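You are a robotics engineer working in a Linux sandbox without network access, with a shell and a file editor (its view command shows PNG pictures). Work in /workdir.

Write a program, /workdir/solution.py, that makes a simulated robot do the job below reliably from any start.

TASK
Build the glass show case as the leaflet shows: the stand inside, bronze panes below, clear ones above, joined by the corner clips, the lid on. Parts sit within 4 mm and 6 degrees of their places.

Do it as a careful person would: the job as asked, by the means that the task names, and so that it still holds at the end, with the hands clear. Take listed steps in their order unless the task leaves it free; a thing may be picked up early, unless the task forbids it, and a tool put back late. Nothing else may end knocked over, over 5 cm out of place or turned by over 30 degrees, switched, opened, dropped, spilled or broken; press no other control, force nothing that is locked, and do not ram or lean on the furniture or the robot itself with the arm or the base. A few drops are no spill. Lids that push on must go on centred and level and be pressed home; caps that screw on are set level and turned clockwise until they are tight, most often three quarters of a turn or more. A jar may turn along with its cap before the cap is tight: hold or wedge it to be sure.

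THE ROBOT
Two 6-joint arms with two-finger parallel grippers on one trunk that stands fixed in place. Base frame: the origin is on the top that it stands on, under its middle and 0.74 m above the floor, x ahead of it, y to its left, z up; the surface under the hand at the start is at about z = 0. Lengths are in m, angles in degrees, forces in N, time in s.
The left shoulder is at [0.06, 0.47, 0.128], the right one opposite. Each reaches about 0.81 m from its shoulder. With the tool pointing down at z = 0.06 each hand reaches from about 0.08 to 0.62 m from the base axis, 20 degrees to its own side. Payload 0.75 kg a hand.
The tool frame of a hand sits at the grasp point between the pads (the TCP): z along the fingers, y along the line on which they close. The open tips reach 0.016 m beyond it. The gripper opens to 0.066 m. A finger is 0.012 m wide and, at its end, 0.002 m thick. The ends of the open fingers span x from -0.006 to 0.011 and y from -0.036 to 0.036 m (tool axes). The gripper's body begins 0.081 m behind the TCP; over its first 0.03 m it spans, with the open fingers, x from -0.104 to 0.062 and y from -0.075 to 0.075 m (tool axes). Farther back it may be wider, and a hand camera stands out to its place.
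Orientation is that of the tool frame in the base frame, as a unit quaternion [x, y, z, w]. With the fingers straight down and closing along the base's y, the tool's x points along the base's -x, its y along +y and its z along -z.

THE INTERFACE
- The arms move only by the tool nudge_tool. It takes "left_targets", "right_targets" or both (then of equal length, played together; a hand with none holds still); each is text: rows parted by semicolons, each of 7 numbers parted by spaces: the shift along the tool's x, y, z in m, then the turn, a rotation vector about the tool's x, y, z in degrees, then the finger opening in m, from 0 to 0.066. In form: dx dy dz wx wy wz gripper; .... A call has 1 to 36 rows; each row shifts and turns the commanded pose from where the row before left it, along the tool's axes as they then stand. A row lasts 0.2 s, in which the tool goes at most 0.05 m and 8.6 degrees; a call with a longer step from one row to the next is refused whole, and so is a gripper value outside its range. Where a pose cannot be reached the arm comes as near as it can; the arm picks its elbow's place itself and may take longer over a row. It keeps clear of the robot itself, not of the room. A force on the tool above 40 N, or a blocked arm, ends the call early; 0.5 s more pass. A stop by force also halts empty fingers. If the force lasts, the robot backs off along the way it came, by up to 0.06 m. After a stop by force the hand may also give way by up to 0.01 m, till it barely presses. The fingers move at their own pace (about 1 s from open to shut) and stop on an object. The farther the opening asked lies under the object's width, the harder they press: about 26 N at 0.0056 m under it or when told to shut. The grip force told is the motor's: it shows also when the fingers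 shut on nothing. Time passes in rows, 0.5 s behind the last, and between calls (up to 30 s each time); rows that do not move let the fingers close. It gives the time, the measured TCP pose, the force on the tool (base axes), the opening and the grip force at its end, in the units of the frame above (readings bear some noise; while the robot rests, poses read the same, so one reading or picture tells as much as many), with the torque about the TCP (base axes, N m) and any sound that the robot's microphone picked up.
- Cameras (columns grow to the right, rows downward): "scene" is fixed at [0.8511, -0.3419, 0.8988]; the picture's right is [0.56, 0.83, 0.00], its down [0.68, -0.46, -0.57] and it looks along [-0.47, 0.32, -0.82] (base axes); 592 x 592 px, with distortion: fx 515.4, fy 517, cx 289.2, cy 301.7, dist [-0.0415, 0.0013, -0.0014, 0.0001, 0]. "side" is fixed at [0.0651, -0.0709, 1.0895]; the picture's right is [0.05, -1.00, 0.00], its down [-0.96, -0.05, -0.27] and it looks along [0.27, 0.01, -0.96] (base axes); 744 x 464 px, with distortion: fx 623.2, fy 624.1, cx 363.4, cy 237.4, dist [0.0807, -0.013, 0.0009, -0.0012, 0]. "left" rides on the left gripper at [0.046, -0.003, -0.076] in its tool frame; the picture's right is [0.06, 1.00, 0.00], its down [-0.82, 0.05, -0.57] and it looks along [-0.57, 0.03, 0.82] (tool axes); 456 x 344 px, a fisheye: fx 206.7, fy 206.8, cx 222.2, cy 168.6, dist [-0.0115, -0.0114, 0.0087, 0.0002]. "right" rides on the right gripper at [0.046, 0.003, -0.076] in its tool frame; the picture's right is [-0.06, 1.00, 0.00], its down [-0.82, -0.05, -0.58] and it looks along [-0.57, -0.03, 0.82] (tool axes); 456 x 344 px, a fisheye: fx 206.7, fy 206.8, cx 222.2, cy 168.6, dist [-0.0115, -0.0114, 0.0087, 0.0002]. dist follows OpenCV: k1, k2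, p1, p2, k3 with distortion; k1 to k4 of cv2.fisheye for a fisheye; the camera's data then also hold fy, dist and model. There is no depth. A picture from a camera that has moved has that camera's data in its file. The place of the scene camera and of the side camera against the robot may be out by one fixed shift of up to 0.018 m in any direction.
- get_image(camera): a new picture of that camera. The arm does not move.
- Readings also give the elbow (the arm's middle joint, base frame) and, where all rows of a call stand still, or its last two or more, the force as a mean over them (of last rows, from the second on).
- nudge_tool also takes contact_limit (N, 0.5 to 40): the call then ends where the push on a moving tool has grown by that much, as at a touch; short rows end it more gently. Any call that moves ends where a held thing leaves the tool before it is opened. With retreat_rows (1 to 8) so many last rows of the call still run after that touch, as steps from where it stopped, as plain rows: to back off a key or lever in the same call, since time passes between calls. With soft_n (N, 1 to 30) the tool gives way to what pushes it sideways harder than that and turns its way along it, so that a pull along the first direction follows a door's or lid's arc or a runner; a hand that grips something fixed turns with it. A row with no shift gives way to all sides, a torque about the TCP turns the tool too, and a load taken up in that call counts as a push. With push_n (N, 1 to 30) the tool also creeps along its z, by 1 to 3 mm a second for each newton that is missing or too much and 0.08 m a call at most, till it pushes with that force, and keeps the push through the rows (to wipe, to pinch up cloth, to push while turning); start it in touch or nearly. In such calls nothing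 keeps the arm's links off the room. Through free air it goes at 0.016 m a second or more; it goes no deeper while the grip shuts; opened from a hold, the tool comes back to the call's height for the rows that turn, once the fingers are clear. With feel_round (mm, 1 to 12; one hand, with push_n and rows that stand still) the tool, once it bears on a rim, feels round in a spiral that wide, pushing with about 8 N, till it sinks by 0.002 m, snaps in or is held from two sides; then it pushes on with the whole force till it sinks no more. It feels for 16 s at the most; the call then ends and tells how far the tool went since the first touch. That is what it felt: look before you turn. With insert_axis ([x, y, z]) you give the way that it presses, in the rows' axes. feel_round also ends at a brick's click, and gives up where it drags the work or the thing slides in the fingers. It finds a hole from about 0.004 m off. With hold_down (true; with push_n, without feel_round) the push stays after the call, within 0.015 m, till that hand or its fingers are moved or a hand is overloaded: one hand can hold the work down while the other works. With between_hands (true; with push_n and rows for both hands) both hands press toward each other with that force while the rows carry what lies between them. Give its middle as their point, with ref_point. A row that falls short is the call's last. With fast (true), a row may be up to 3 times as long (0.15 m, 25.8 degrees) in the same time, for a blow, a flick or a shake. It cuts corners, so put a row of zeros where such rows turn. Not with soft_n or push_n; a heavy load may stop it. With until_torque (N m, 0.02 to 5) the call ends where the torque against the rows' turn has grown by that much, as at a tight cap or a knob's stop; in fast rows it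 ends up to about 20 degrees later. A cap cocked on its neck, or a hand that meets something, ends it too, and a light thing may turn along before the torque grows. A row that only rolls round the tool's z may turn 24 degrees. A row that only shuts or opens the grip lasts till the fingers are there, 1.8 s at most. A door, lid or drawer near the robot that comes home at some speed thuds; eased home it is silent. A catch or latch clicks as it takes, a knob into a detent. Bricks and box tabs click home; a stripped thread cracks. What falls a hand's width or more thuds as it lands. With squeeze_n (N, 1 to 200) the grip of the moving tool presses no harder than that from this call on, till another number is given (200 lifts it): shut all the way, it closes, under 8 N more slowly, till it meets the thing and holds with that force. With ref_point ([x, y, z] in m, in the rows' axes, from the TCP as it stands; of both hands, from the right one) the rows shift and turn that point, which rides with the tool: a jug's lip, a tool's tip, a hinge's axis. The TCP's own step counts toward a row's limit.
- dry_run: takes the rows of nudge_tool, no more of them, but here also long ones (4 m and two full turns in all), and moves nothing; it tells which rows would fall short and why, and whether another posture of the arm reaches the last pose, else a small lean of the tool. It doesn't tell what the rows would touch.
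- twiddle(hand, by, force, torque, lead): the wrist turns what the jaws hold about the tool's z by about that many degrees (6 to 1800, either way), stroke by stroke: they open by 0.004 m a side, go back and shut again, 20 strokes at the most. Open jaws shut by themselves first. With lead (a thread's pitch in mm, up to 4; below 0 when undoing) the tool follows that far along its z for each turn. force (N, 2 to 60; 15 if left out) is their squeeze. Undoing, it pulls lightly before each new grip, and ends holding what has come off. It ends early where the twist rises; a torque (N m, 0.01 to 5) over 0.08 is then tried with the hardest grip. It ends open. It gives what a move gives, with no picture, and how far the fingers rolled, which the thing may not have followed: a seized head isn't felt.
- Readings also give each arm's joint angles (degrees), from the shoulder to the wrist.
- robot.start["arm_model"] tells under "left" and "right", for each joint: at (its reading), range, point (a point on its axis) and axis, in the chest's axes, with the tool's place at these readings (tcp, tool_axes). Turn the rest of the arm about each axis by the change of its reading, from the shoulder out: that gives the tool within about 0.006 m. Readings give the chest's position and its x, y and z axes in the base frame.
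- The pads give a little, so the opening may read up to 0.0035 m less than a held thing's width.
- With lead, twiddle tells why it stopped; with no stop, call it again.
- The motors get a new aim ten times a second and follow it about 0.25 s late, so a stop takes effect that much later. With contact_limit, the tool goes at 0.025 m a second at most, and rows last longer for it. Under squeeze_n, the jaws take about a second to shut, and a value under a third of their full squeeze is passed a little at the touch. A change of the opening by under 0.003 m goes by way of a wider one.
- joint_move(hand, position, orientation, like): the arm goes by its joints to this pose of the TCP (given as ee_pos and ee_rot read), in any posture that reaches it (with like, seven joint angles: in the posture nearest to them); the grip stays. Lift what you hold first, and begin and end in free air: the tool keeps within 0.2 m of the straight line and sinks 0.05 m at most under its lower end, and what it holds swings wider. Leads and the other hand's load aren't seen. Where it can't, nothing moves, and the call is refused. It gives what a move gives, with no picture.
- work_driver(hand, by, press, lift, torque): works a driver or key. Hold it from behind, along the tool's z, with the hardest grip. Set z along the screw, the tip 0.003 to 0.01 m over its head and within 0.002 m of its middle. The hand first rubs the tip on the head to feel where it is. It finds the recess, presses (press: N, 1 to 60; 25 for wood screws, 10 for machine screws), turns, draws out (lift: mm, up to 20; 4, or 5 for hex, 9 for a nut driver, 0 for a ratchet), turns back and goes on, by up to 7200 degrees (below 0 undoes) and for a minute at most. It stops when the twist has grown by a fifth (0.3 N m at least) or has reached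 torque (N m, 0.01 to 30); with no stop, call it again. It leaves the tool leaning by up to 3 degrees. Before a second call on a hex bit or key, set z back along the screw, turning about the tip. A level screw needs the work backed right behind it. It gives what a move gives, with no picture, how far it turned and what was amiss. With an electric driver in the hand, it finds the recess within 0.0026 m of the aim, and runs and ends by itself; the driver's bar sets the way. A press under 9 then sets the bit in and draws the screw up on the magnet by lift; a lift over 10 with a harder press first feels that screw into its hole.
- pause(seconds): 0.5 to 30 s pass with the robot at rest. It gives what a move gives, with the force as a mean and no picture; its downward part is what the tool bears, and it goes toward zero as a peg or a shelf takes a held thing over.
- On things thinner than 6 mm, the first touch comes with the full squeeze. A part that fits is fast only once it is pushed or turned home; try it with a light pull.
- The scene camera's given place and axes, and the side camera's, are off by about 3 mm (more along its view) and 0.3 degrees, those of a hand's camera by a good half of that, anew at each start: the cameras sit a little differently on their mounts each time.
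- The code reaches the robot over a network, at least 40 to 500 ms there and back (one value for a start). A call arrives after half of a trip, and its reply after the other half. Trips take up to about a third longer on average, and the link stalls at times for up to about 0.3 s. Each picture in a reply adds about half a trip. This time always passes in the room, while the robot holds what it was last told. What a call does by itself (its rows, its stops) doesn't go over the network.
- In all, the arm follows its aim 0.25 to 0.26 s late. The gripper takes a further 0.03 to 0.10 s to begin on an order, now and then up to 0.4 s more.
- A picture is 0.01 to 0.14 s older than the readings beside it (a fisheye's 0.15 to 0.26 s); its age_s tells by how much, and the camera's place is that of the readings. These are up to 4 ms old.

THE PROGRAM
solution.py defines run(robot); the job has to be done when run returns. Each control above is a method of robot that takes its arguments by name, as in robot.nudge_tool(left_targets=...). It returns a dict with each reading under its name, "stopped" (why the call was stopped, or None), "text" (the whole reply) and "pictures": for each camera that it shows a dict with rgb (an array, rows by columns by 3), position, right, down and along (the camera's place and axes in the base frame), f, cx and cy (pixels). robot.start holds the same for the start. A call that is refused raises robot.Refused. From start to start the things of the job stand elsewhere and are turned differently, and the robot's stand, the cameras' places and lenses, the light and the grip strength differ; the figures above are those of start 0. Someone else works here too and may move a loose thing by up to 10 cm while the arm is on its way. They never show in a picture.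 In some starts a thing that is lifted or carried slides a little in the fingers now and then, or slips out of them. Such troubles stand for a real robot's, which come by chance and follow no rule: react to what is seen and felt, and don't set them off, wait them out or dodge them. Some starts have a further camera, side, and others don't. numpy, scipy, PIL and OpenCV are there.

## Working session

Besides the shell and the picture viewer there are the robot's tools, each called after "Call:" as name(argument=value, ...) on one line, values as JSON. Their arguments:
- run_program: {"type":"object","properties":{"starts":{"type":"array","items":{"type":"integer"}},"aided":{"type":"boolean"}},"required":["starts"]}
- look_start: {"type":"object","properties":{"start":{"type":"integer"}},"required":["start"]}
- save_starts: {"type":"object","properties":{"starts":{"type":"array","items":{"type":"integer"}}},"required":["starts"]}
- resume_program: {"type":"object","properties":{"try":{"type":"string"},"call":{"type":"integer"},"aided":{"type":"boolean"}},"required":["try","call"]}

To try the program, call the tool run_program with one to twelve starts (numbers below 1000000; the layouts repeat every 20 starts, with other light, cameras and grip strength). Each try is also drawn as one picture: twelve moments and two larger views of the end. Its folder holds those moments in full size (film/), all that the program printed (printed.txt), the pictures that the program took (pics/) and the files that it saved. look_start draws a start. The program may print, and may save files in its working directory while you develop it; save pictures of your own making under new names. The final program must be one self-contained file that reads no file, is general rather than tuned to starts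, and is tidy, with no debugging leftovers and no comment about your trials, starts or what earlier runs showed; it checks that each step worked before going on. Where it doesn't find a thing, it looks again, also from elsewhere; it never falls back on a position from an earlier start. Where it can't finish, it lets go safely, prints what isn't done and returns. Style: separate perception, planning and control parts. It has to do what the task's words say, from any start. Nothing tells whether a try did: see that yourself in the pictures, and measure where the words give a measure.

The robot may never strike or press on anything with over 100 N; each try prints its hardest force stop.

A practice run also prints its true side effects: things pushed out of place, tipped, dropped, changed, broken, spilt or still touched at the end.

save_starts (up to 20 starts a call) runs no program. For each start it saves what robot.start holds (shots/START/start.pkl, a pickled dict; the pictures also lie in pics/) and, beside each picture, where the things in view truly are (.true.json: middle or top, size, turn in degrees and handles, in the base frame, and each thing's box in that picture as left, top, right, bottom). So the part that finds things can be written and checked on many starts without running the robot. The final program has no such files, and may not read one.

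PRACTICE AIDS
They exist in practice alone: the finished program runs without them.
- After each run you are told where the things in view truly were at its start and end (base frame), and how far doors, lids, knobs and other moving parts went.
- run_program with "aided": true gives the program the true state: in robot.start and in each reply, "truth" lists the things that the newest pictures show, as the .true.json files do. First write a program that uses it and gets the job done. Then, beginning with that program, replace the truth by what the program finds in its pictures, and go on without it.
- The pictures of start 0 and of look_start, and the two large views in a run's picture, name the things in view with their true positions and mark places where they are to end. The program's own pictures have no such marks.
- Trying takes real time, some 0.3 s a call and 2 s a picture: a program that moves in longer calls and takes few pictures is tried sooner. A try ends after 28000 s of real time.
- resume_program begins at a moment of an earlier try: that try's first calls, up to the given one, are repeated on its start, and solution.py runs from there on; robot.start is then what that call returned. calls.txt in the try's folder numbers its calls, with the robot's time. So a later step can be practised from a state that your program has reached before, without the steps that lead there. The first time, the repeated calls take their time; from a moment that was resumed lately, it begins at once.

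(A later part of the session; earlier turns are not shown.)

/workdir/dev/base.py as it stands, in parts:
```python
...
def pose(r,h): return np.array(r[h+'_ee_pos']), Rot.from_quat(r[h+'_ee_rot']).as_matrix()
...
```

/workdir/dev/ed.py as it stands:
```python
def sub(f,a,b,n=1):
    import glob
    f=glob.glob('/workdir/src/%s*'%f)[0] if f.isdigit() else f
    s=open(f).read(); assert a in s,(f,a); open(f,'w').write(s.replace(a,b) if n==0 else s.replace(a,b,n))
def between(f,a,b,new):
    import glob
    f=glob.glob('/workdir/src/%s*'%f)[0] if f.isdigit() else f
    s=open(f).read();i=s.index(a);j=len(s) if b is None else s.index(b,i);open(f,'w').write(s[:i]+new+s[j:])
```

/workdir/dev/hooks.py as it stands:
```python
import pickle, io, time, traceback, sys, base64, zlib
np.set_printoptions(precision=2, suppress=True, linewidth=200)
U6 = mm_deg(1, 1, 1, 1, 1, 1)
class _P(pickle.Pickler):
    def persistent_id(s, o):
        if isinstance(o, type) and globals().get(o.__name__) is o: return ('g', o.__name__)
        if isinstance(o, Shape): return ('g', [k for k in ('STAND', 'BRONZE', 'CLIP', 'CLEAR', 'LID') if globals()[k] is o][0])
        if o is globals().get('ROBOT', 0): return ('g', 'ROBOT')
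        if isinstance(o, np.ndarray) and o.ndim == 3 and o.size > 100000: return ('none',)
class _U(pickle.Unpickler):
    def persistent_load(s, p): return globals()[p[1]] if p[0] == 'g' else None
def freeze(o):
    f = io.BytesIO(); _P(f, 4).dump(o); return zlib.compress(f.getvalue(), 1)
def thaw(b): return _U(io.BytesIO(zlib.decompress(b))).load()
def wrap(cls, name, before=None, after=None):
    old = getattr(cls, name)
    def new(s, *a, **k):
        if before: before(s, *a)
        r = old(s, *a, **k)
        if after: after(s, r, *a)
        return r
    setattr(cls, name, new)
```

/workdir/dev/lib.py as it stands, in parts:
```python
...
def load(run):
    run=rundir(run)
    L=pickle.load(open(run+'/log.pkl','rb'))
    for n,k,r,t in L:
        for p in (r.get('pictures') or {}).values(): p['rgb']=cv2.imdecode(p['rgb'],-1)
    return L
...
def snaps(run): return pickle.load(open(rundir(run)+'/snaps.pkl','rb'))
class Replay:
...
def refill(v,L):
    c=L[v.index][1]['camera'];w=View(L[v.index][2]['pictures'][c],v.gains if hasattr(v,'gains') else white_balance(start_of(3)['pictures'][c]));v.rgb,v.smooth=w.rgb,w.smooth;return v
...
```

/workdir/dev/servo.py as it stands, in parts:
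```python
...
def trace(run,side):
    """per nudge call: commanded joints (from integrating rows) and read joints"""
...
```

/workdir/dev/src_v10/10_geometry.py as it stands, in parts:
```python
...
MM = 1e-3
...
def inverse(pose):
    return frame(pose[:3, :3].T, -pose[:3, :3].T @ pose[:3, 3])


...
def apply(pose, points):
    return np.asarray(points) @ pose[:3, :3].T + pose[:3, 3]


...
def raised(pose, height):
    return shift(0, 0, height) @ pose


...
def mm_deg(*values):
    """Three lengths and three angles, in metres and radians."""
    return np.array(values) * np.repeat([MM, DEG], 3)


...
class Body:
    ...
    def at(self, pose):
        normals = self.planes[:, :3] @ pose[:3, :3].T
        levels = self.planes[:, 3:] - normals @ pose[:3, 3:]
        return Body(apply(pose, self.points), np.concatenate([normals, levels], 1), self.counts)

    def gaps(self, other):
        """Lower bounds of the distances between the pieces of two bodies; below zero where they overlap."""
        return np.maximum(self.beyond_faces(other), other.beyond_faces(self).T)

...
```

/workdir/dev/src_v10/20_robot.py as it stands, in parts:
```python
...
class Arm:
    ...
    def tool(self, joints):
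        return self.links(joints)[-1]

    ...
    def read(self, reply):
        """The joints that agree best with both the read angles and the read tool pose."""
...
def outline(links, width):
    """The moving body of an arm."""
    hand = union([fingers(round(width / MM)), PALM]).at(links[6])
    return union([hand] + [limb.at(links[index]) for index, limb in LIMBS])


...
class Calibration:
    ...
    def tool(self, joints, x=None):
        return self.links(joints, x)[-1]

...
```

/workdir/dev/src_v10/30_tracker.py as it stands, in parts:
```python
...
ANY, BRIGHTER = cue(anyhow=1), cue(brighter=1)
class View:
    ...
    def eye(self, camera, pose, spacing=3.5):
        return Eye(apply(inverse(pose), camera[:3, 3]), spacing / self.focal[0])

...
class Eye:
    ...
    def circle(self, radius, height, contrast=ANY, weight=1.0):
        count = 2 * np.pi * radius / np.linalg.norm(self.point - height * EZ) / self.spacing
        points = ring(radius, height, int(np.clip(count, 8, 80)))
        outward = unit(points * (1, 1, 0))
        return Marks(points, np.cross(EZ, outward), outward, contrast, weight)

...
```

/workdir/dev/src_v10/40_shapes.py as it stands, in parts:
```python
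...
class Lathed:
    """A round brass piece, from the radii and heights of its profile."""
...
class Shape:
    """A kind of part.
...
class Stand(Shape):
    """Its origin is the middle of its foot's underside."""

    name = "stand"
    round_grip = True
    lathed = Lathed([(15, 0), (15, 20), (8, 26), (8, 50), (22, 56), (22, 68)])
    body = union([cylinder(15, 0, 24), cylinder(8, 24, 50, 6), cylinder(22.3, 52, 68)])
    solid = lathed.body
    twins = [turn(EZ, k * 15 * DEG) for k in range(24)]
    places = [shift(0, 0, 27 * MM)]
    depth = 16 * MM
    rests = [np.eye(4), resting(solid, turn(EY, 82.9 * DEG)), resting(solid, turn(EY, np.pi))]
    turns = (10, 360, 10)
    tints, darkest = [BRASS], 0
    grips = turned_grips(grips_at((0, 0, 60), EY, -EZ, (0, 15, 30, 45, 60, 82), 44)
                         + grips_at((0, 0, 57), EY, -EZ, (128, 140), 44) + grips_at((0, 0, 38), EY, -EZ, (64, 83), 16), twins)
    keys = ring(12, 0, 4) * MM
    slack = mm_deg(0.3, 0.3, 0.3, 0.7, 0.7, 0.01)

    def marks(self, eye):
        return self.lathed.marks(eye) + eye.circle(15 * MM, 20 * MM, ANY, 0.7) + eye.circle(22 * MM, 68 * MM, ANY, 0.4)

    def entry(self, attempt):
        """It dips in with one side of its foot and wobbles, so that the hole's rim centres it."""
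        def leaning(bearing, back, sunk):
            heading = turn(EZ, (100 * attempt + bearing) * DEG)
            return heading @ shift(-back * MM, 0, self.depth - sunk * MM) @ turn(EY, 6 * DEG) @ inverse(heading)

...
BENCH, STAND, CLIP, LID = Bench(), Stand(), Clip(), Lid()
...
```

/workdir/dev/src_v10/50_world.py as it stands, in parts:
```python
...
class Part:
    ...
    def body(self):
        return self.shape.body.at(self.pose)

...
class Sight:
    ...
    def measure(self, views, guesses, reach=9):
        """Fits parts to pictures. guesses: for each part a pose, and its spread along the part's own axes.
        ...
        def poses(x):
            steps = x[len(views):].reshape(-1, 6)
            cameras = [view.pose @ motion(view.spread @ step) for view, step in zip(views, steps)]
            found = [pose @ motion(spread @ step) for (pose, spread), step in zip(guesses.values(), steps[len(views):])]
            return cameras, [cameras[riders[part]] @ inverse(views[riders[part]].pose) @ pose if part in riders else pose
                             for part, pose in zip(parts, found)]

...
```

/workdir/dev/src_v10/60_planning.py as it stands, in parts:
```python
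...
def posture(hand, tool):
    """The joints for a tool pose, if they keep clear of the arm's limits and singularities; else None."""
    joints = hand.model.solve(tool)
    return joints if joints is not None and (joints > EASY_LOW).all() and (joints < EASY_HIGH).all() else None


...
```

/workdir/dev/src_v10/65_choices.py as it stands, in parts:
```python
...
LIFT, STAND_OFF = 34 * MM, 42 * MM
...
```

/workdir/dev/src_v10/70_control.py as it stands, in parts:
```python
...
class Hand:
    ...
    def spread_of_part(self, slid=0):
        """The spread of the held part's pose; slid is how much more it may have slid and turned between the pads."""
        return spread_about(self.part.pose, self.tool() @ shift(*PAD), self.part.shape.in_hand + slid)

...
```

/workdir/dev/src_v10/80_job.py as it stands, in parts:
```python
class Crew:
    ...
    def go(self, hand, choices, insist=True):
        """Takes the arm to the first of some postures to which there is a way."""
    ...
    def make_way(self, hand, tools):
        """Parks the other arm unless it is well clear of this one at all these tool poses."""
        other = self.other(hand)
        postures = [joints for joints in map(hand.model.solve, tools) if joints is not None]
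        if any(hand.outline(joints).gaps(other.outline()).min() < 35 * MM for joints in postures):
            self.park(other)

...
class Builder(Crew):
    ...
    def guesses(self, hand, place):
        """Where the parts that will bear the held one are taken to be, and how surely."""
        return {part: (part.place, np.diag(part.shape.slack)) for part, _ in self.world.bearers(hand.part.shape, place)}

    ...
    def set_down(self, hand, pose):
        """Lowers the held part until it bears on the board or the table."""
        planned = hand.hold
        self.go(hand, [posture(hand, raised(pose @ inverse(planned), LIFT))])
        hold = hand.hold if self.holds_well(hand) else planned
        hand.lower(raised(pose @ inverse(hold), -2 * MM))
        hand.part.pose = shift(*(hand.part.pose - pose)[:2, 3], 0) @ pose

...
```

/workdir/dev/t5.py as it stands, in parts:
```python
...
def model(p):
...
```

```bash
cd /workdir; sed -i 's/^P=.*/P=[(2,.6,2,1.5,3,1),(2,.6,2,.8,3,.8),(2,.4,2,.4,3,.4),(1.5,.3,1.5,.25,2,.25)]/' dev/standprior.py; timeout 570 python3 dev/standprior.py "025_*" "020_*" "021_*" 2>&1 | tail -50;  python3 dev/meas.py 25:460 48 77 z 2>&1 | tail -1; python3 - <<'EOF'
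import cv2
a=cv2.imread('/workdir/v/a.png');h=a.shape[0]//4;w=a.shape[1]//2
import numpy as np
cv2.imwrite('/workdir/v/a.png',np.hstack([a[:h,w:],a[2*h:3*h,w:]]))
EOF
```

```text
158
(2, 0.6, 2, 1.5, 3, 1) rms [0.73 0.88 1.19 1.25] p95 xy 2.3 tilt 3.0 sup 0.686
(2, 0.6, 2, 0.8, 3, 0.8) rms [0.69 0.84 1.18 1.11] p95 xy 2.1 tilt 2.5 sup 0.681
(2, 0.4, 2, 0.4, 3, 0.4) rms [0.68 0.8  1.16 1.13] p95 xy 2.1 tilt 2.4 sup 0.675
(1.5, 0.3, 1.5, 0.25, 2, 0.25) rms [0.65 0.81 1.15 1.09] p95 xy 2.1 tilt 2.3 sup 0.671
020_start340 47 -2.1 2.3 t1.4 | -1.6 1.8 t0.3 | -1.0 1.5 t-1.0 | -1.3 1.4 t-0.2
020_start340 51 -2.0 2.0 t1.2 | -1.8 1.7 t1.0 | -1.6 1.5 t0.8 | -1.6 1.4 t0.7
020_start340 56 -1.4 1.5 t-5.2 | -1.1 1.0 t-4.0 | -0.9 0.7 t-3.2 | -0.8 0.6 t-3.0
020_start346 38 0.3 0.2 t-3.0 | 0.3 0.1 t-3.1 | 0.3 0.2 t-3.0 | 0.2 0.2 t-2.9
020_start346 45 -0.2 -0.2 t-2.8 | -0.2 -0.2 t-2.7 | -0.2 -0.2 t-2.3 | -0.2 -0.2 t-2.0
025_start340 49 -2.3 1.6 t3.2 | -2.0 1.1 t2.6 | -1.6 0.7 t2.1 | -1.5 0.5 t1.8
025_start340 60 -1.0 1.0 t-4.0 | -0.6 0.4 t-2.5 | -0.3 0.0 t-1.5 | -0.3 -0.1 t-1.3
025_start340 68 -0.3 2.3 t-0.2 | -0.3 1.6 t-0.6 | -0.3 1.2 t-0.7 | -0.3 1.1 t-0.8
025_start340 72 -0.4 2.2 t0.3 | -0.3 1.6 t-0.2 | -0.2 1.2 t-0.2 | -0.2 1.1 t-0.2
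025_start340 78 -0.6 2.3 t1.5 | -0.6 1.7 t0.6 | -0.5 1.4 t-0.0 | -0.5 1.3 t-0.1
025_start340 91 -1.4 1.2 t-3.5 | -1.2 1.0 t-2.9 | -1.1 0.8 t-2.3 | -0.8 0.8 t-1.8
025_start362 133 -1.1 0.6 t2.8 | 0.8 -0.7 t-1.7 | 2.1 -1.3 t-4.3 | 1.7 -1.4 t-3.4
025_start362 138 -1.2 0.3 t2.1 | 0.3 -1.8 t2.1 | 0.4 -2.1 t2.6 | 0.3 -2.2 t2.8
025_start362 146 -1.1 0.3 t-2.2 | 1.5 -2.3 t4.2 | 1.6 -2.3 t4.4 | 0.8 -2.5 t3.9
025_start362 154 0.8 -0.6 t0.6 | 1.2 -1.9 t1.2 | 1.5 -2.3 t2.1 | 1.2 -2.4 t1.4
025_start362 158 0.4 -0.2 t0.8 | 1.4 -1.8 t1.9 | 1.6 -2.1 t2.2 | 1.5 -2.1 t2.0
025_start362 163 -0.4 -0.4 t-0.4 | -0.2 -1.6 t1.6 | -0.0 -1.9 t2.4 | -0.1 -2.0 t2.6
025_start460 48 -1.7 1.6 t2.7 | -1.3 1.0 t1.9 | -0.9 0.5 t1.0 | -0.8 0.4 t0.9
025_start460 52 -1.5 2.1 t0.2 | -1.2 1.4 t0.3 | -0.9 1.0 t0.4 | -0.9 0.9 t0.5
025_start460 59 -1.2 1.0 t-3.5 | -0.8 0.3 t-1.9 | -0.5 -0.2 t-0.7 | -0.4 -0.3 t-0.4
025_start460 64 -1.5 1.2 t-4.5 | -1.1 0.5 t-2.7 | -0.8 -0.0 t-1.4 | -0.7 -0.1 t-1.2
025_start460 83 -0.3 2.4 t1.7 | -0.3 1.6 t0.5 | -0.3 1.1 t0.1 | -0.3 1.1 t0.0
025_start460 96 -1.5 0.3 t-3.2 | -1.3 -0.1 t-2.4 | -1.2 -0.2 t-2.0 | -1.0 -0.2 t-1.6
025_start466 32 1.7 -0.5 t3.0 | 1.6 -0.5 t3.0 | 1.6 -0.5 t3.0 | 1.6 -0.5 t3.0
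77 stand 0.76/176 err [ 0.6  2.1 -2. ] tilt 5.8/6
```

View /workdir/v/a.png

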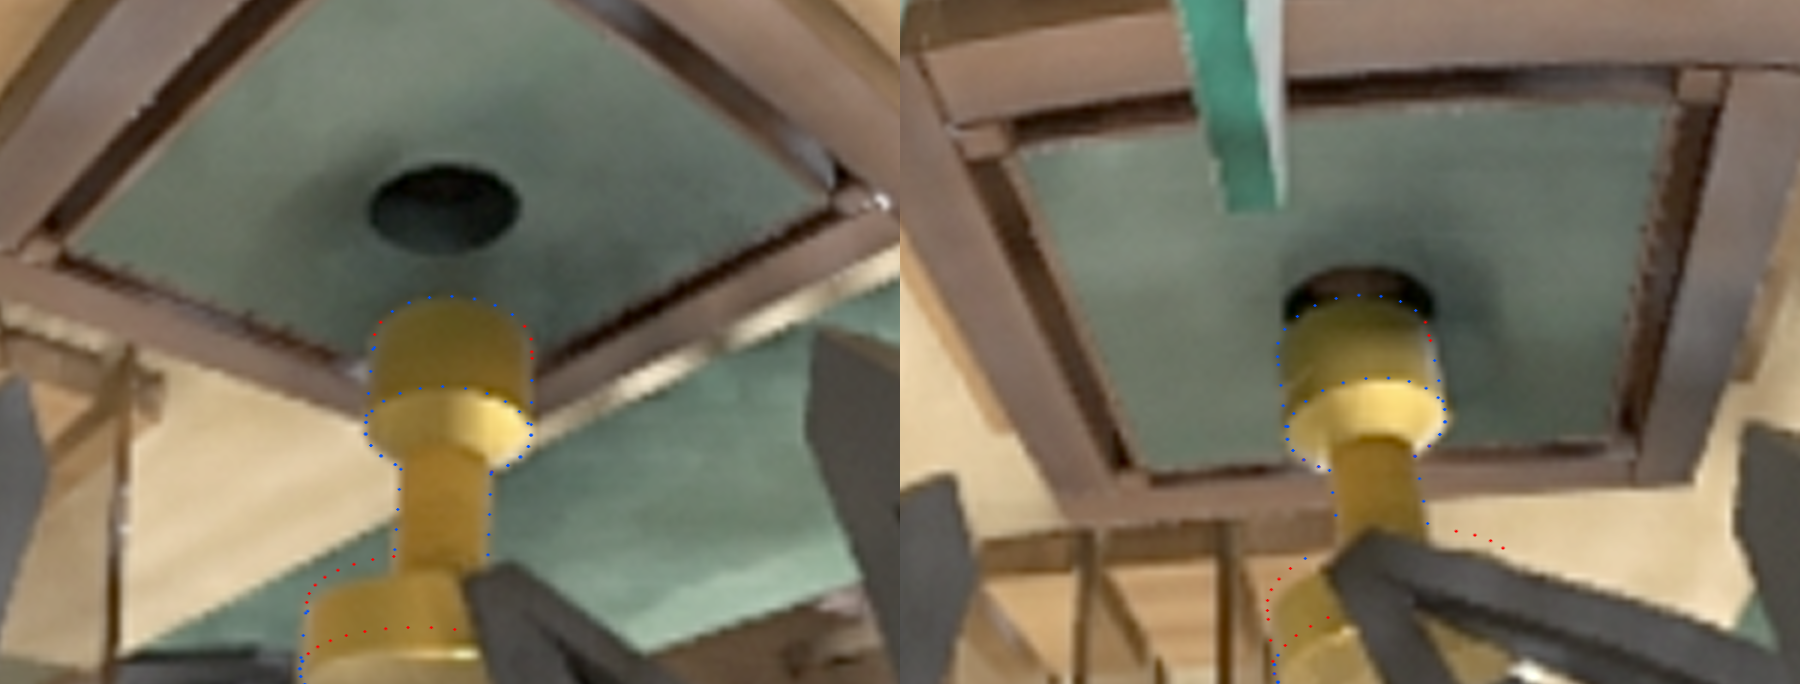

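```bash
cd /workdir; cat > dev/standprior.py <<'EOF'
exec(open('dev/lib.py').read())
C='dev/standdata.pkl'
if not os.path.exists(C):
    D=[]
    for d in sorted(sum([glob.glob('runs/'+g) for g in ("025_*","020_*","021_*","024_*")],[])):
        L=None;last=None
        for tag,i,b in [s for s in snaps(d) if s[0]=='measure' and s[1]<200]:
            if i==last: continue
            ROBOT=Replay([(0,0,0)],0);S,views,guesses,*rest=thaw(b);p=next(iter(guesses))
            if p.shape is not STAND or p.holder is None or len(views)<2: continue
            last=i
            if L is None: L=load(d);pl=np.array([t for l in L for t in (l[2].get('truth') or []) if t['name']=='case plinth'][0]['centre'])*(1,1,0)
            T=[t for v in views for t in (L[v.index][2].get('truth') or []) if t['name']=='display stand']
            if T: D.append((d[5:],i,b,{v.index:L[v.index] for v in views},T[0],pl))
    pickle.dump(D,open(C,'wb'))
D=pickle.load(open(C,'rb'))
def prof(r=22,top=68,lo=56,f=15,ft=20): STAND.lathed=Lathed([(f,0),(f,ft),(8,26),(8,50),(r,lo),(r,top)])
def ev(code):
    prof();STAND.in_hand=Shape.in_hand;STAND.swell=0;exec(code,globals());A=[]
    for d,i,b,L,T,pl in D[::int(os.environ.get('STEP',1))]:
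        global ROBOT;ROBOT=Replay([(0,0,0)],0);S,views,guesses,*rest=thaw(b);p=next(iter(guesses))
        for v in views: refill(v,L)
        f=S.measure(views,{p:(guesses[p][0],p.holder.spread_of_part())},16)[p]
        e=(apply(f.pose,(0,0,.034))+pl-T['centre'])/MM
        A.append([*e,np.degrees(np.arccos(abs(f.pose[2,2])))-T['tilt'],f.support])
    A=np.array(A);print(code,len(A),'mean',A.mean(0).round(2),'rms',np.sqrt((A[:,:4]**2).mean(0)).round(2),'p90 xy %.1f tilt %.1f'%(np.percentile(np.hypot(A[:,0],A[:,1]),90),np.percentile(abs(A[:,3]),90)),flush=True)
for c in sys.argv[1:]: ev(c)
EOF
time python3 dev/standprior.py "pass" 2>&1 | tail; (python3 dev/standprior.py "prof(21.5)" "prof(21)" "prof(22,66.5)" "STAND.swell=.8" > /tmp/o1 &  python3 dev/standprior.py "prof(21.5);STAND.swell=.8" "prof(21.5,68,57)" "prof(21.5,68,56,14.6)" "prof(21.5,68,56,15,21)" > /tmp/o2; wait); cat /tmp/o1 /tmp/o2
```

```text
pass 207 mean [ 0.14  0.33 -0.98 -0.06  0.69] rms [0.74 0.84 1.17 1.32] p90 xy 1.9 tilt 2.4
prof(21.5) 207 mean [ 0.1   0.17 -0.29 -0.2   0.7 ] rms [0.53 0.59 0.51 0.98] p90 xy 1.4 tilt 1.4
prof(21) 207 mean [ 0.09  0.06  0.45 -0.03  0.64] rms [0.53 0.61 0.81 1.07] p90 xy 1.3 tilt 1.6
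prof(22,66.5) 207 mean [ 0.18  0.23 -0.47 -0.03  0.65] rms [0.64 0.72 0.76 0.89] p90 xy 1.6 tilt 1.4
STAND.swell=.8 207 mean [ 0.06  0.24 -0.32 -0.1   0.73] rms [0.48 0.59 0.57 0.9 ] p90 xy 1.2 tilt 1.4
prof(21.5);STAND.swell=.8 207 mean [ 0.02  0.2  -0.18 -0.26  0.71] rms [0.47 0.56 0.47 0.97] p90 xy 1.2 tilt 1.6
prof(21.5,68,57) 207 mean [ 0.12  0.21 -0.37 -0.19  0.69] rms [0.6  0.66 0.59 1.11] p90 xy 1.6 tilt 1.9
prof(21.5,68,56,14.6) 207 mean [ 0.07  0.21 -0.24 -0.18  0.72] rms [0.49 0.56 0.48 0.94] p90 xy 1.2 tilt 1.3
prof(21.5,68,56,15,21) 207 mean [ 0.1   0.16 -0.3  -0.18  0.69] rms [0.53 0.6  0.51 0.98] p90 xy 1.4 tilt 1.4
real	1m27.199s
user	1m21.197s
sys	0m4.848s
```

```bash
cd /workdir; (python3 dev/standprior.py "prof(21.7);STAND.swell=.8" "prof(21.7,68,56,14.7);STAND.swell=.8" "prof(21.7,68,56,14.7);STAND.swell=.5" "prof(21.7,67.5,56,14.7);STAND.swell=.5" > /tmp/o1 &  python3 dev/standprior.py "prof(21.7,68,56,14.7);STAND.swell=.5;STAND.in_hand=mm_deg(2,.6,2,1,3,1)" "prof(21.7,68,55,14.7);STAND.swell=.5" "prof(21.5,68,56,14.6);STAND.swell=.4" "prof(22,67,56,14.8);STAND.swell=.6" > /tmp/o2; wait); cat /tmp/o1 /tmp/o2; grep -n "swell" src/*.py
```

```text
prof(21.7);STAND.swell=.8 207 mean [ 0.03  0.21 -0.25 -0.17  0.72] rms [0.46 0.57 0.5  0.92] p90 xy 1.2 tilt 1.5
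prof(21.7,68,56,14.7);STAND.swell=.8 207 mean [ 0.04  0.22 -0.26 -0.15  0.73] rms [0.46 0.56 0.5  0.9 ] p90 xy 1.2 tilt 1.4
prof(21.7,68,56,14.7);STAND.swell=.5 207 mean [ 0.04  0.22 -0.3  -0.16  0.73] rms [0.46 0.56 0.53 0.87] p90 xy 1.2 tilt 1.2
prof(21.7,67.5,56,14.7);STAND.swell=.5 207 mean [ 0.03  0.23 -0.2  -0.14  0.71] rms [0.45 0.57 0.49 0.7 ] p90 xy 1.2 tilt 1.1
prof(21.7,68,56,14.7);STAND.swell=.5;STAND.in_hand=mm_deg(2,.6,2,1,3,1) 207 mean [ 0.04  0.19 -0.29 -0.15  0.73] rms [0.46 0.57 0.52 0.89] p90 xy 1.2 tilt 1.3
prof(21.7,68,55,14.7);STAND.swell=.5 207 mean [-0.    0.17 -0.11  0.    0.73] rms [0.43 0.48 0.43 0.85] p90 xy 1.0 tilt 1.1
prof(21.5,68,56,14.6);STAND.swell=.4 207 mean [ 0.04  0.2  -0.21 -0.19  0.73] rms [0.45 0.54 0.46 0.93] p90 xy 1.1 tilt 1.4
prof(22,67,56,14.8);STAND.swell=.6 207 mean [ 0.04  0.24 -0.22 -0.06  0.7 ] rms [0.48 0.61 0.57 0.73] p90 xy 1.3 tilt 1.2
src/30_tracker.py:183:    def __init__(self, view, shape, camera, pose, swell, hiders, reach):
src/30_tracker.py:193:        self.pixels = self.pixels + swell * self.normals
src/30_tracker.py:213:    def travel(self, camera, pose, swell):
src/30_tracker.py:215:        return ((self.view.project(apply(pose, self.points), camera) - self.pixels) * self.normals).sum(1) + swell
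src/30_tracker.py:218:Sighting = collections.namedtuple("Sighting", "view shape camera pose swell", defaults=(np.eye(4), 0))
src/30_tracker.py:224:    layout(x) lists sightings: a shape in a view, the poses of camera and shape, and by how many pixels blur swells
src/40_shapes.py:118:    usual_support, swell = 0.38, 0
src/40_shapes.py:182:    usual_support, swell = 0.55, 0.8
src/50_world.py:242:            return [Sighting(view, part.shape, camera, pose, part.shape.swell * blur)
src/55_search.py:232:        return Fit(lambda x: [Sighting(view, shape, camera, pose @ motion(spread @ x[:6]), Pane.swell * x[6])], 7,
```

```bash
cd /workdir; (python3 dev/standprior.py "prof(21.7,67.5,55,14.7);STAND.swell=.5" "prof(21.7,67.5,54.5,14.7);STAND.swell=.5" "prof(21.8,67.5,55,14.8);STAND.swell=.6" > /tmp/o1 &  python3 dev/standprior.py "prof(21.7,67.5,55,14.7,19.5);STAND.swell=.5" "prof(21.7,67.5,55,14.7,20.5);STAND.swell=.5" "prof(22,67.5,55,15);STAND.swell=.7"  > /tmp/o2; wait); cat /tmp/o1 /tmp/o2; sed -n 176,286p src/30_tracker.py
```

```text
prof(21.7,67.5,55,14.7);STAND.swell=.5 207 mean [-0.02  0.16  0.03  0.03  0.71] rms [0.4  0.48 0.4  0.61] p90 xy 1.0 tilt 1.0
prof(21.7,67.5,54.5,14.7);STAND.swell=.5 207 mean [-0.05  0.15  0.12  0.1   0.7 ] rms [0.41 0.47 0.43 0.68] p90 xy 1.0 tilt 1.0
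prof(21.8,67.5,55,14.8);STAND.swell=.6 207 mean [-0.01  0.16  0.07  0.03  0.72] rms [0.41 0.5  0.42 0.63] p90 xy 1.0 tilt 1.0
prof(21.7,67.5,55,14.7,19.5);STAND.swell=.5 207 mean [-0.    0.19  0.06 -0.01  0.71] rms [0.41 0.51 0.41 0.62] p90 xy 1.1 tilt 1.0
prof(21.7,67.5,55,14.7,20.5);STAND.swell=.5 207 mean [-0.03  0.15  0.01  0.05  0.71] rms [0.4  0.47 0.4  0.62] p90 xy 1.0 tilt 1.0
prof(22,67.5,55,15);STAND.swell=.7 207 mean [0.   0.19 0.08 0.07 0.71] rms [0.43 0.53 0.44 0.7 ] p90 xy 1.1 tilt 1.2


class Probe:
    """The edges found in a picture across one shape's marks."""

    PEAKS = 4

    def __init__(self, view, shape, camera, pose, swell, hiders, reach):
        self.view = view
        marks = shape.marks(view.eye(camera, pose))
        marks = marks[view.sees(apply(pose, marks.points), hiders, camera)]
        self.points, self.weights = marks.points, marks.weights
        self.pixels, along, out = (view.project(apply(pose, marks.points + 0.1 * MM * step), camera)
                                   for step in (0, marks.tangents, marks.outward))
        along = unit(along - self.pixels)
        normals = along[:, ::-1] * (1, -1)
        self.normals = normals * np.where(((out - self.pixels) * normals).sum(1) < 0, -1, 1)[:, None]
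        self.pixels = self.pixels + swell * self.normals
        self.offsets, self.strengths = self.find_edges(along, marks.contrast, reach)

    def find_edges(self, along, contrast, reach):
        steps = np.arange(-reach - 2, reach + 3)
        line = self.pixels[:, None] + steps[:, None] * self.normals[:, None]
        profile = sum(self.view.colours(line + side * along[:, None]) for side in (-1.3, 0, 1.3)) / 3
        strangeness = np.linalg.norm(tints(profile) - contrast[:, None, :2], axis=-1)
        slope = (profile[:, 2:] - profile[:, :-2]) / 2
        light = np.exp(np.log((profile[:, 2:] + profile[:, :-2]) / 2 + 10).mean(-1))
        by_tint = (strangeness[:, 2:] - strangeness[:, :-2]) / 2 * light ** 2 / maximum_filter1d(light, 7)
        changes = np.stack([by_tint, slope.mean(-1), np.sqrt((slope ** 2).mean(-1))], -1)
        response = (changes * contrast[:, None, 2:]).sum(-1) * self.view.inside(line[:, 1:-1], 2)
        before, middle, after = response[:, :-2], response[:, 1:-1], response[:, 2:]
        level = np.where((middle > before) & (middle >= after) & (middle > 0), middle / (light[:, 1:-1] + 20), 0)
        places = steps[2:-2] + (before - after) / np.minimum(before - 2 * middle + after, -1e-6) / 2
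        best = np.argsort(-level, axis=1)[:, :self.PEAKS + reach // 8]
        level = np.take_along_axis(level, best, 1)
        return np.clip(np.take_along_axis(places, best, 1), -99, 99), level ** 2 / (level ** 2 + 0.045 ** 2)

    def travel(self, camera, pose, swell):
        """How far the marks move across their edges when camera and shape take these poses."""
        return ((self.view.project(apply(pose, self.points), camera) - self.pixels) * self.normals).sum(1) + swell


Sighting = collections.namedtuple("Sighting", "view shape camera pose swell", defaults=(np.eye(4), 0))


class Fit:
    """Finds the parameters x (a priori standard normal) for which shapes lie on the edges in pictures.

    layout(x) lists sightings: a shape in a view, the poses of camera and shape, and by how many pixels blur swells
    the shape. hiders(x) is the body that may hide marks.
    """

    CLUTTER = 0.15
    TRUST = 0.3

    def __init__(self, layout, size, hiders, reaches=(8, 3), tries=1500):
        self.x = np.zeros(size)
        for index, reach in enumerate(reaches):
            body = hiders(self.x)
            self.probes = [Probe(*sighting, body, reach) for sighting in layout(self.x)]
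            self.offsets, self.strengths, self.weights = (
                np.concatenate([getattr(probe, name) for probe in self.probes])
                for name in ("offsets", "strengths", "weights"))
            self.slopes = np.stack([
                np.concatenate([probe.travel(*sighting[2:]) for probe, sighting in zip(self.probes, layout(self.x + step))]) / 0.01
                for step in 0.01 * np.eye(size)], 1)
            widths = [w for w in (8.0, 4.0, 2.5) if w < reach / 3] + [1.5, 1.1, 0.8, 0.7, 0.7]
            seeds = self.seeds(tries, reach, widths[0]) if index == 0 and tries else np.zeros((1, size))
            step = self.climb(seeds, widths)
            self.misses = self.offsets - (self.slopes @ step)[:, None]
            self.x = self.x + step
        self.covariance = np.linalg.inv(self.information + np.eye(size))

    def seeds(self, tries, reach, width):
        """The most promising of many steps drawn from the prior."""
        grid = np.arange(-reach - 4, reach + 5)
        table = (self.strengths[..., None] * np.exp(-0.5 * ((self.offsets[..., None] - grid) / width) ** 2)).sum(1)
        table = (self.weights[:, None] * np.log(self.CLUTTER + np.minimum(table, 1))).astype(np.float32)
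        random = np.random.default_rng(0)
        steps = random.normal(size=(tries, len(self.x))) * random.uniform(0.3, 1.4, (tries, 1))
        steps[0] = 0
        some = slice(None, None, len(table) // 400 + 1)
        cells = np.clip(np.rint(steps @ self.slopes[some].T).astype(int) - grid[0], 0, len(grid) - 1)
        scores = table[some][np.arange(cells.shape[1]), cells].sum(1)
        return steps[np.r_[0, np.argsort(-scores)[:11]]]

    def climb(self, steps, widths):
        """Improves each step while narrowing what counts as a hit; gives the best one."""
        for width in np.repeat(widths, 2):
            misses = self.offsets - (steps @ self.slopes.T)[..., None]
            hits = self.strengths * np.exp(-0.5 * (misses / width) ** 2)
            total = hits.sum(-1)
            scores = self.TRUST * np.log(self.CLUTTER + np.minimum(total, 1)) @ self.weights
            scores -= 0.5 * ((self.x + steps) ** 2).sum(1)
            share = self.TRUST * self.weights / (self.CLUTTER + total) / width ** 2
            information = (self.slopes.T * (share * total)[:, None]) @ self.slopes
            pull = (share * (hits * misses).sum(-1)) @ self.slopes - self.x - steps
            steps = steps + np.linalg.solve(information + np.eye(len(self.x)), pull[..., None])[..., 0]
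        best = scores.argmax()
        self.information, self.score = information[best], scores[best]
        return steps[best]

    def support(self, chosen=None):
        """The share of the chosen probes' marks that lie on an edge, and the number of these marks."""
        ends = np.cumsum([len(probe.points) for probe in self.probes])
        owner = np.searchsorted(ends, np.arange(ends[-1]), side="right")
        taken = self.weights * (1 if chosen is None else np.isin(owner, chosen))
        hit = (self.strengths * np.exp(-0.5 * (self.misses / 0.9) ** 2)).max(1, initial=0)
        return (taken @ hit) / (taken.sum() + 1e-9), taken.sum()
```

```bash
cd /workdir; cat > /tmp/e.py <<'EOF'
exec(open('dev/ed.py').read())
sub('40','Lathed([(15, 0), (15, 20), (8, 26), (8, 50), (22, 56), (22, 68)])','Lathed([(14.7, 0), (14.7, 20), (8, 26), (8, 50), (21.7, 55), (21.7, 67.5)])')
sub('40','''    slack = mm_deg(0.3, 0.3, 0.3, 0.7, 0.7, 0.01)
''','''    slack = mm_deg(0.3, 0.3, 0.3, 0.7, 0.7, 0.01)
    swell = 0.5
''')
sub('40','eye.circle(15 * MM, 20 * MM, ANY, 0.7) + eye.circle(22 * MM, 68 * MM, ANY, 0.4)','eye.circle(14.7 * MM, 20 * MM, ANY, 0.7) + eye.circle(21.7 * MM, 67.5 * MM, ANY, 0.4)')
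sub('80','''        """Parks the other arm unless it is well clear of this one at all these tool poses."""
        other = self.other(hand)
        postures = [joints for joints in map(hand.model.solve, tools) if joints is not None]
        if any(hand.outline(joints).gaps(other.outline()).min() < 35 * MM for joints in postures):
''','''        """Parks the other arm unless it is well clear of this one, and of its load, at all these tool poses."""
        other = self.other(hand)
        bodies = [hand.outline(joints) for joints in map(hand.model.solve, tools) if joints is not None]
        bodies += [hand.part.shape.body.at(tool @ hand.hold) for tool in tools if hand.part is not None]
        if any(body.gaps(other.outline()).min() < 35 * MM for body in bodies):
''')
sub('80','''        planned = hand.hold
        self.go(hand, [posture(hand, raised(pose @ inverse(planned), LIFT))])
''','''        planned = hand.hold
        self.make_way(hand, [raised(pose @ inverse(planned), height) for height in (0, 0.06)])
        self.go(hand, [posture(hand, raised(pose @ inverse(planned), LIFT))])
''')
EOF
python3 /tmp/e.py
sed -i 's/^def prof.*/def prof(*a): pass/; s/STAND.in_hand=Shape.in_hand;STAND.swell=0;//' dev/standprior.py
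cat > dev/heldtest.py <<'EOF'
# usage: heldtest.py SHAPE code... : in-hand two-view measures against truth under model changes
exec(open('dev/lib.py').read())
NAME=sys.argv[1];SH=globals()[NAME];C='dev/held_%s.pkl'%NAME
TR={'stand':'display stand','clip':'corner clip','lid':'case lid'}
CEN={'stand':(0,0,.034),'clip':(.009,.009,0),'lid':(0,0,.0215)}
if not os.path.exists(C):
    D=[]
    for d in sorted(sum([glob.glob('runs/'+g) for g in ("025_*","020_*","021_*")],[])):
        L=None;ent=[s[1] for s in snaps(d) if s[0]=='enter'];ms=[s for s in snaps(d) if s[0]=='measure']
        for e in ent:
            tag,i,b=[s for s in ms if s[1]<=e][-1];tag,i,b=[s for s in ms if s[1]==i][0]
            ROBOT=Replay([(0,0,0)],0);S,views,guesses,*rest=thaw(b);p=next(iter(guesses))
            if p.shape is not SH or p.holder is None or len(views)<2: continue
            if L is None: L=load(d);pl=np.array([t for l in L for t in (l[2].get('truth') or []) if t['name']=='case plinth'][0]['centre'])*(1,1,0)
            T=[t for v in views for t in (L[v.index][2].get('truth') or [])]
            out=next((l.split()[1] for l in open(d+'/trace.txt') if int(l.split()[0])>e and l.split()[1] in('ENTERED','FAILED','TROUBLE')),'?')
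            D.append((d[5:],i,b,{v.index:L[v.index] for v in views},T,pl,out))
    pickle.dump(D,open(C,'wb'))
D=pickle.load(open(C,'rb'))
def err(q,pose,T,pl):
    c=apply(pose,CEN.get(q.shape.name,(0,0,.0545)));T=[t for t in T if t['name']==TR.get(q.shape.name,q.shape.name)]
    if not T: return np.full(3,np.nan),None
    t=min(T,key=lambda t:np.linalg.norm(t['centre']-pl-c));e=(c+pl-t['centre'])/MM
    return (e if np.abs(e).max()<15 else np.full(3,np.nan)),t
def ev(code):
    exec(code,globals());A=[]
    for d,i,b,L,T,pl,out in D[::int(os.environ.get('STEP',1))]:
        global ROBOT;ROBOT=Replay([(0,0,0)],0);S,views,guesses,*rest=thaw(b);p=next(iter(guesses))
        for v in views: refill(v,L)
        g={q:(x[0],np.diag(q.shape.slack)) for q,x in guesses.items()};g[p]=(guesses[p][0],p.holder.spread_of_part())
        F=S.measure(views,g,16);f=F[p];e,t=err(p,f.pose,T,pl)
        if t is None: continue
        R=f.pose[:3,:3];tool=p.holder.tool()[:3,:3]
        A.append([*(tool.T@e),np.degrees(np.arccos(abs(f.pose[2,2])))-t['tilt'],(np.degrees(np.arctan2(R[1,0],R[0,0]))-t['yaw']+45)%90-45,f.support,*(R.T@e),np.hypot(*e[:2]),out=='ENTERED'])
    A=np.array(A);ok=A[:,-1]>0
    print(code,len(A),'mean tool',np.nanmean(A[:,:6],0).round(2),'own',np.nanmean(A[:,6:9],0).round(2),'rms',np.sqrt(np.nanmean(A[:,:5]**2,0)).round(2),'xy mean ok %.2f bad %.2f p90 %.1f'%(np.nanmean(A[ok,9]),np.nanmean(A[~ok,9]),np.nanpercentile(A[:,9],90)),flush=True)
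for c in sys.argv[2:]: ev(c)
EOF
(python3 dev/standprior.py pass > /tmp/o1 2>&1; python3 dev/heldtest.py LID pass "LID.swell=.5" >> /tmp/o1 2>&1 ) & timeout 560 python3 dev/heldtest.py CLIP pass "CLIP.swell=.5" 2>&1 | tail; wait; cat /tmp/o1
```

```text
pass 227 mean tool [-0.13  0.27 -0.3  -5.27 -0.46  0.56] own [0.46 0.35 0.22] rms [ 0.6   0.7   0.7  26.25  2.82] xy mean ok 0.83 bad 0.90 p90 1.4
CLIP.swell=.5 227 mean tool [-0.14  0.28 -0.3  -5.23 -0.44  0.56] own [0.47 0.33 0.23] rms [ 0.6   0.71  0.7  26.24  2.84] xy mean ok 0.84 bad 0.92 p90 1.5
pass 207 mean [-0.01  0.14  0.2   0.08  0.73] rms [0.42 0.48 0.44 0.83] p90 xy 1.0 tilt 1.1
pass 34 mean tool [ 0.03  0.3  -0.22 -0.27 -0.02  0.65] own [-0.16 -0.18  0.15] rms [0.85 0.77 0.56 0.43 0.35] xy mean ok 1.06 bad 0.17 p90 1.9
LID.swell=.5 34 mean tool [ 0.17  0.27 -0.01 -0.31  0.07  0.69] own [-0.07 -0.13 -0.09] rms [0.69 0.6  0.57 0.46 0.37] xy mean ok 0.87 bad 0.32 p90 1.5
```

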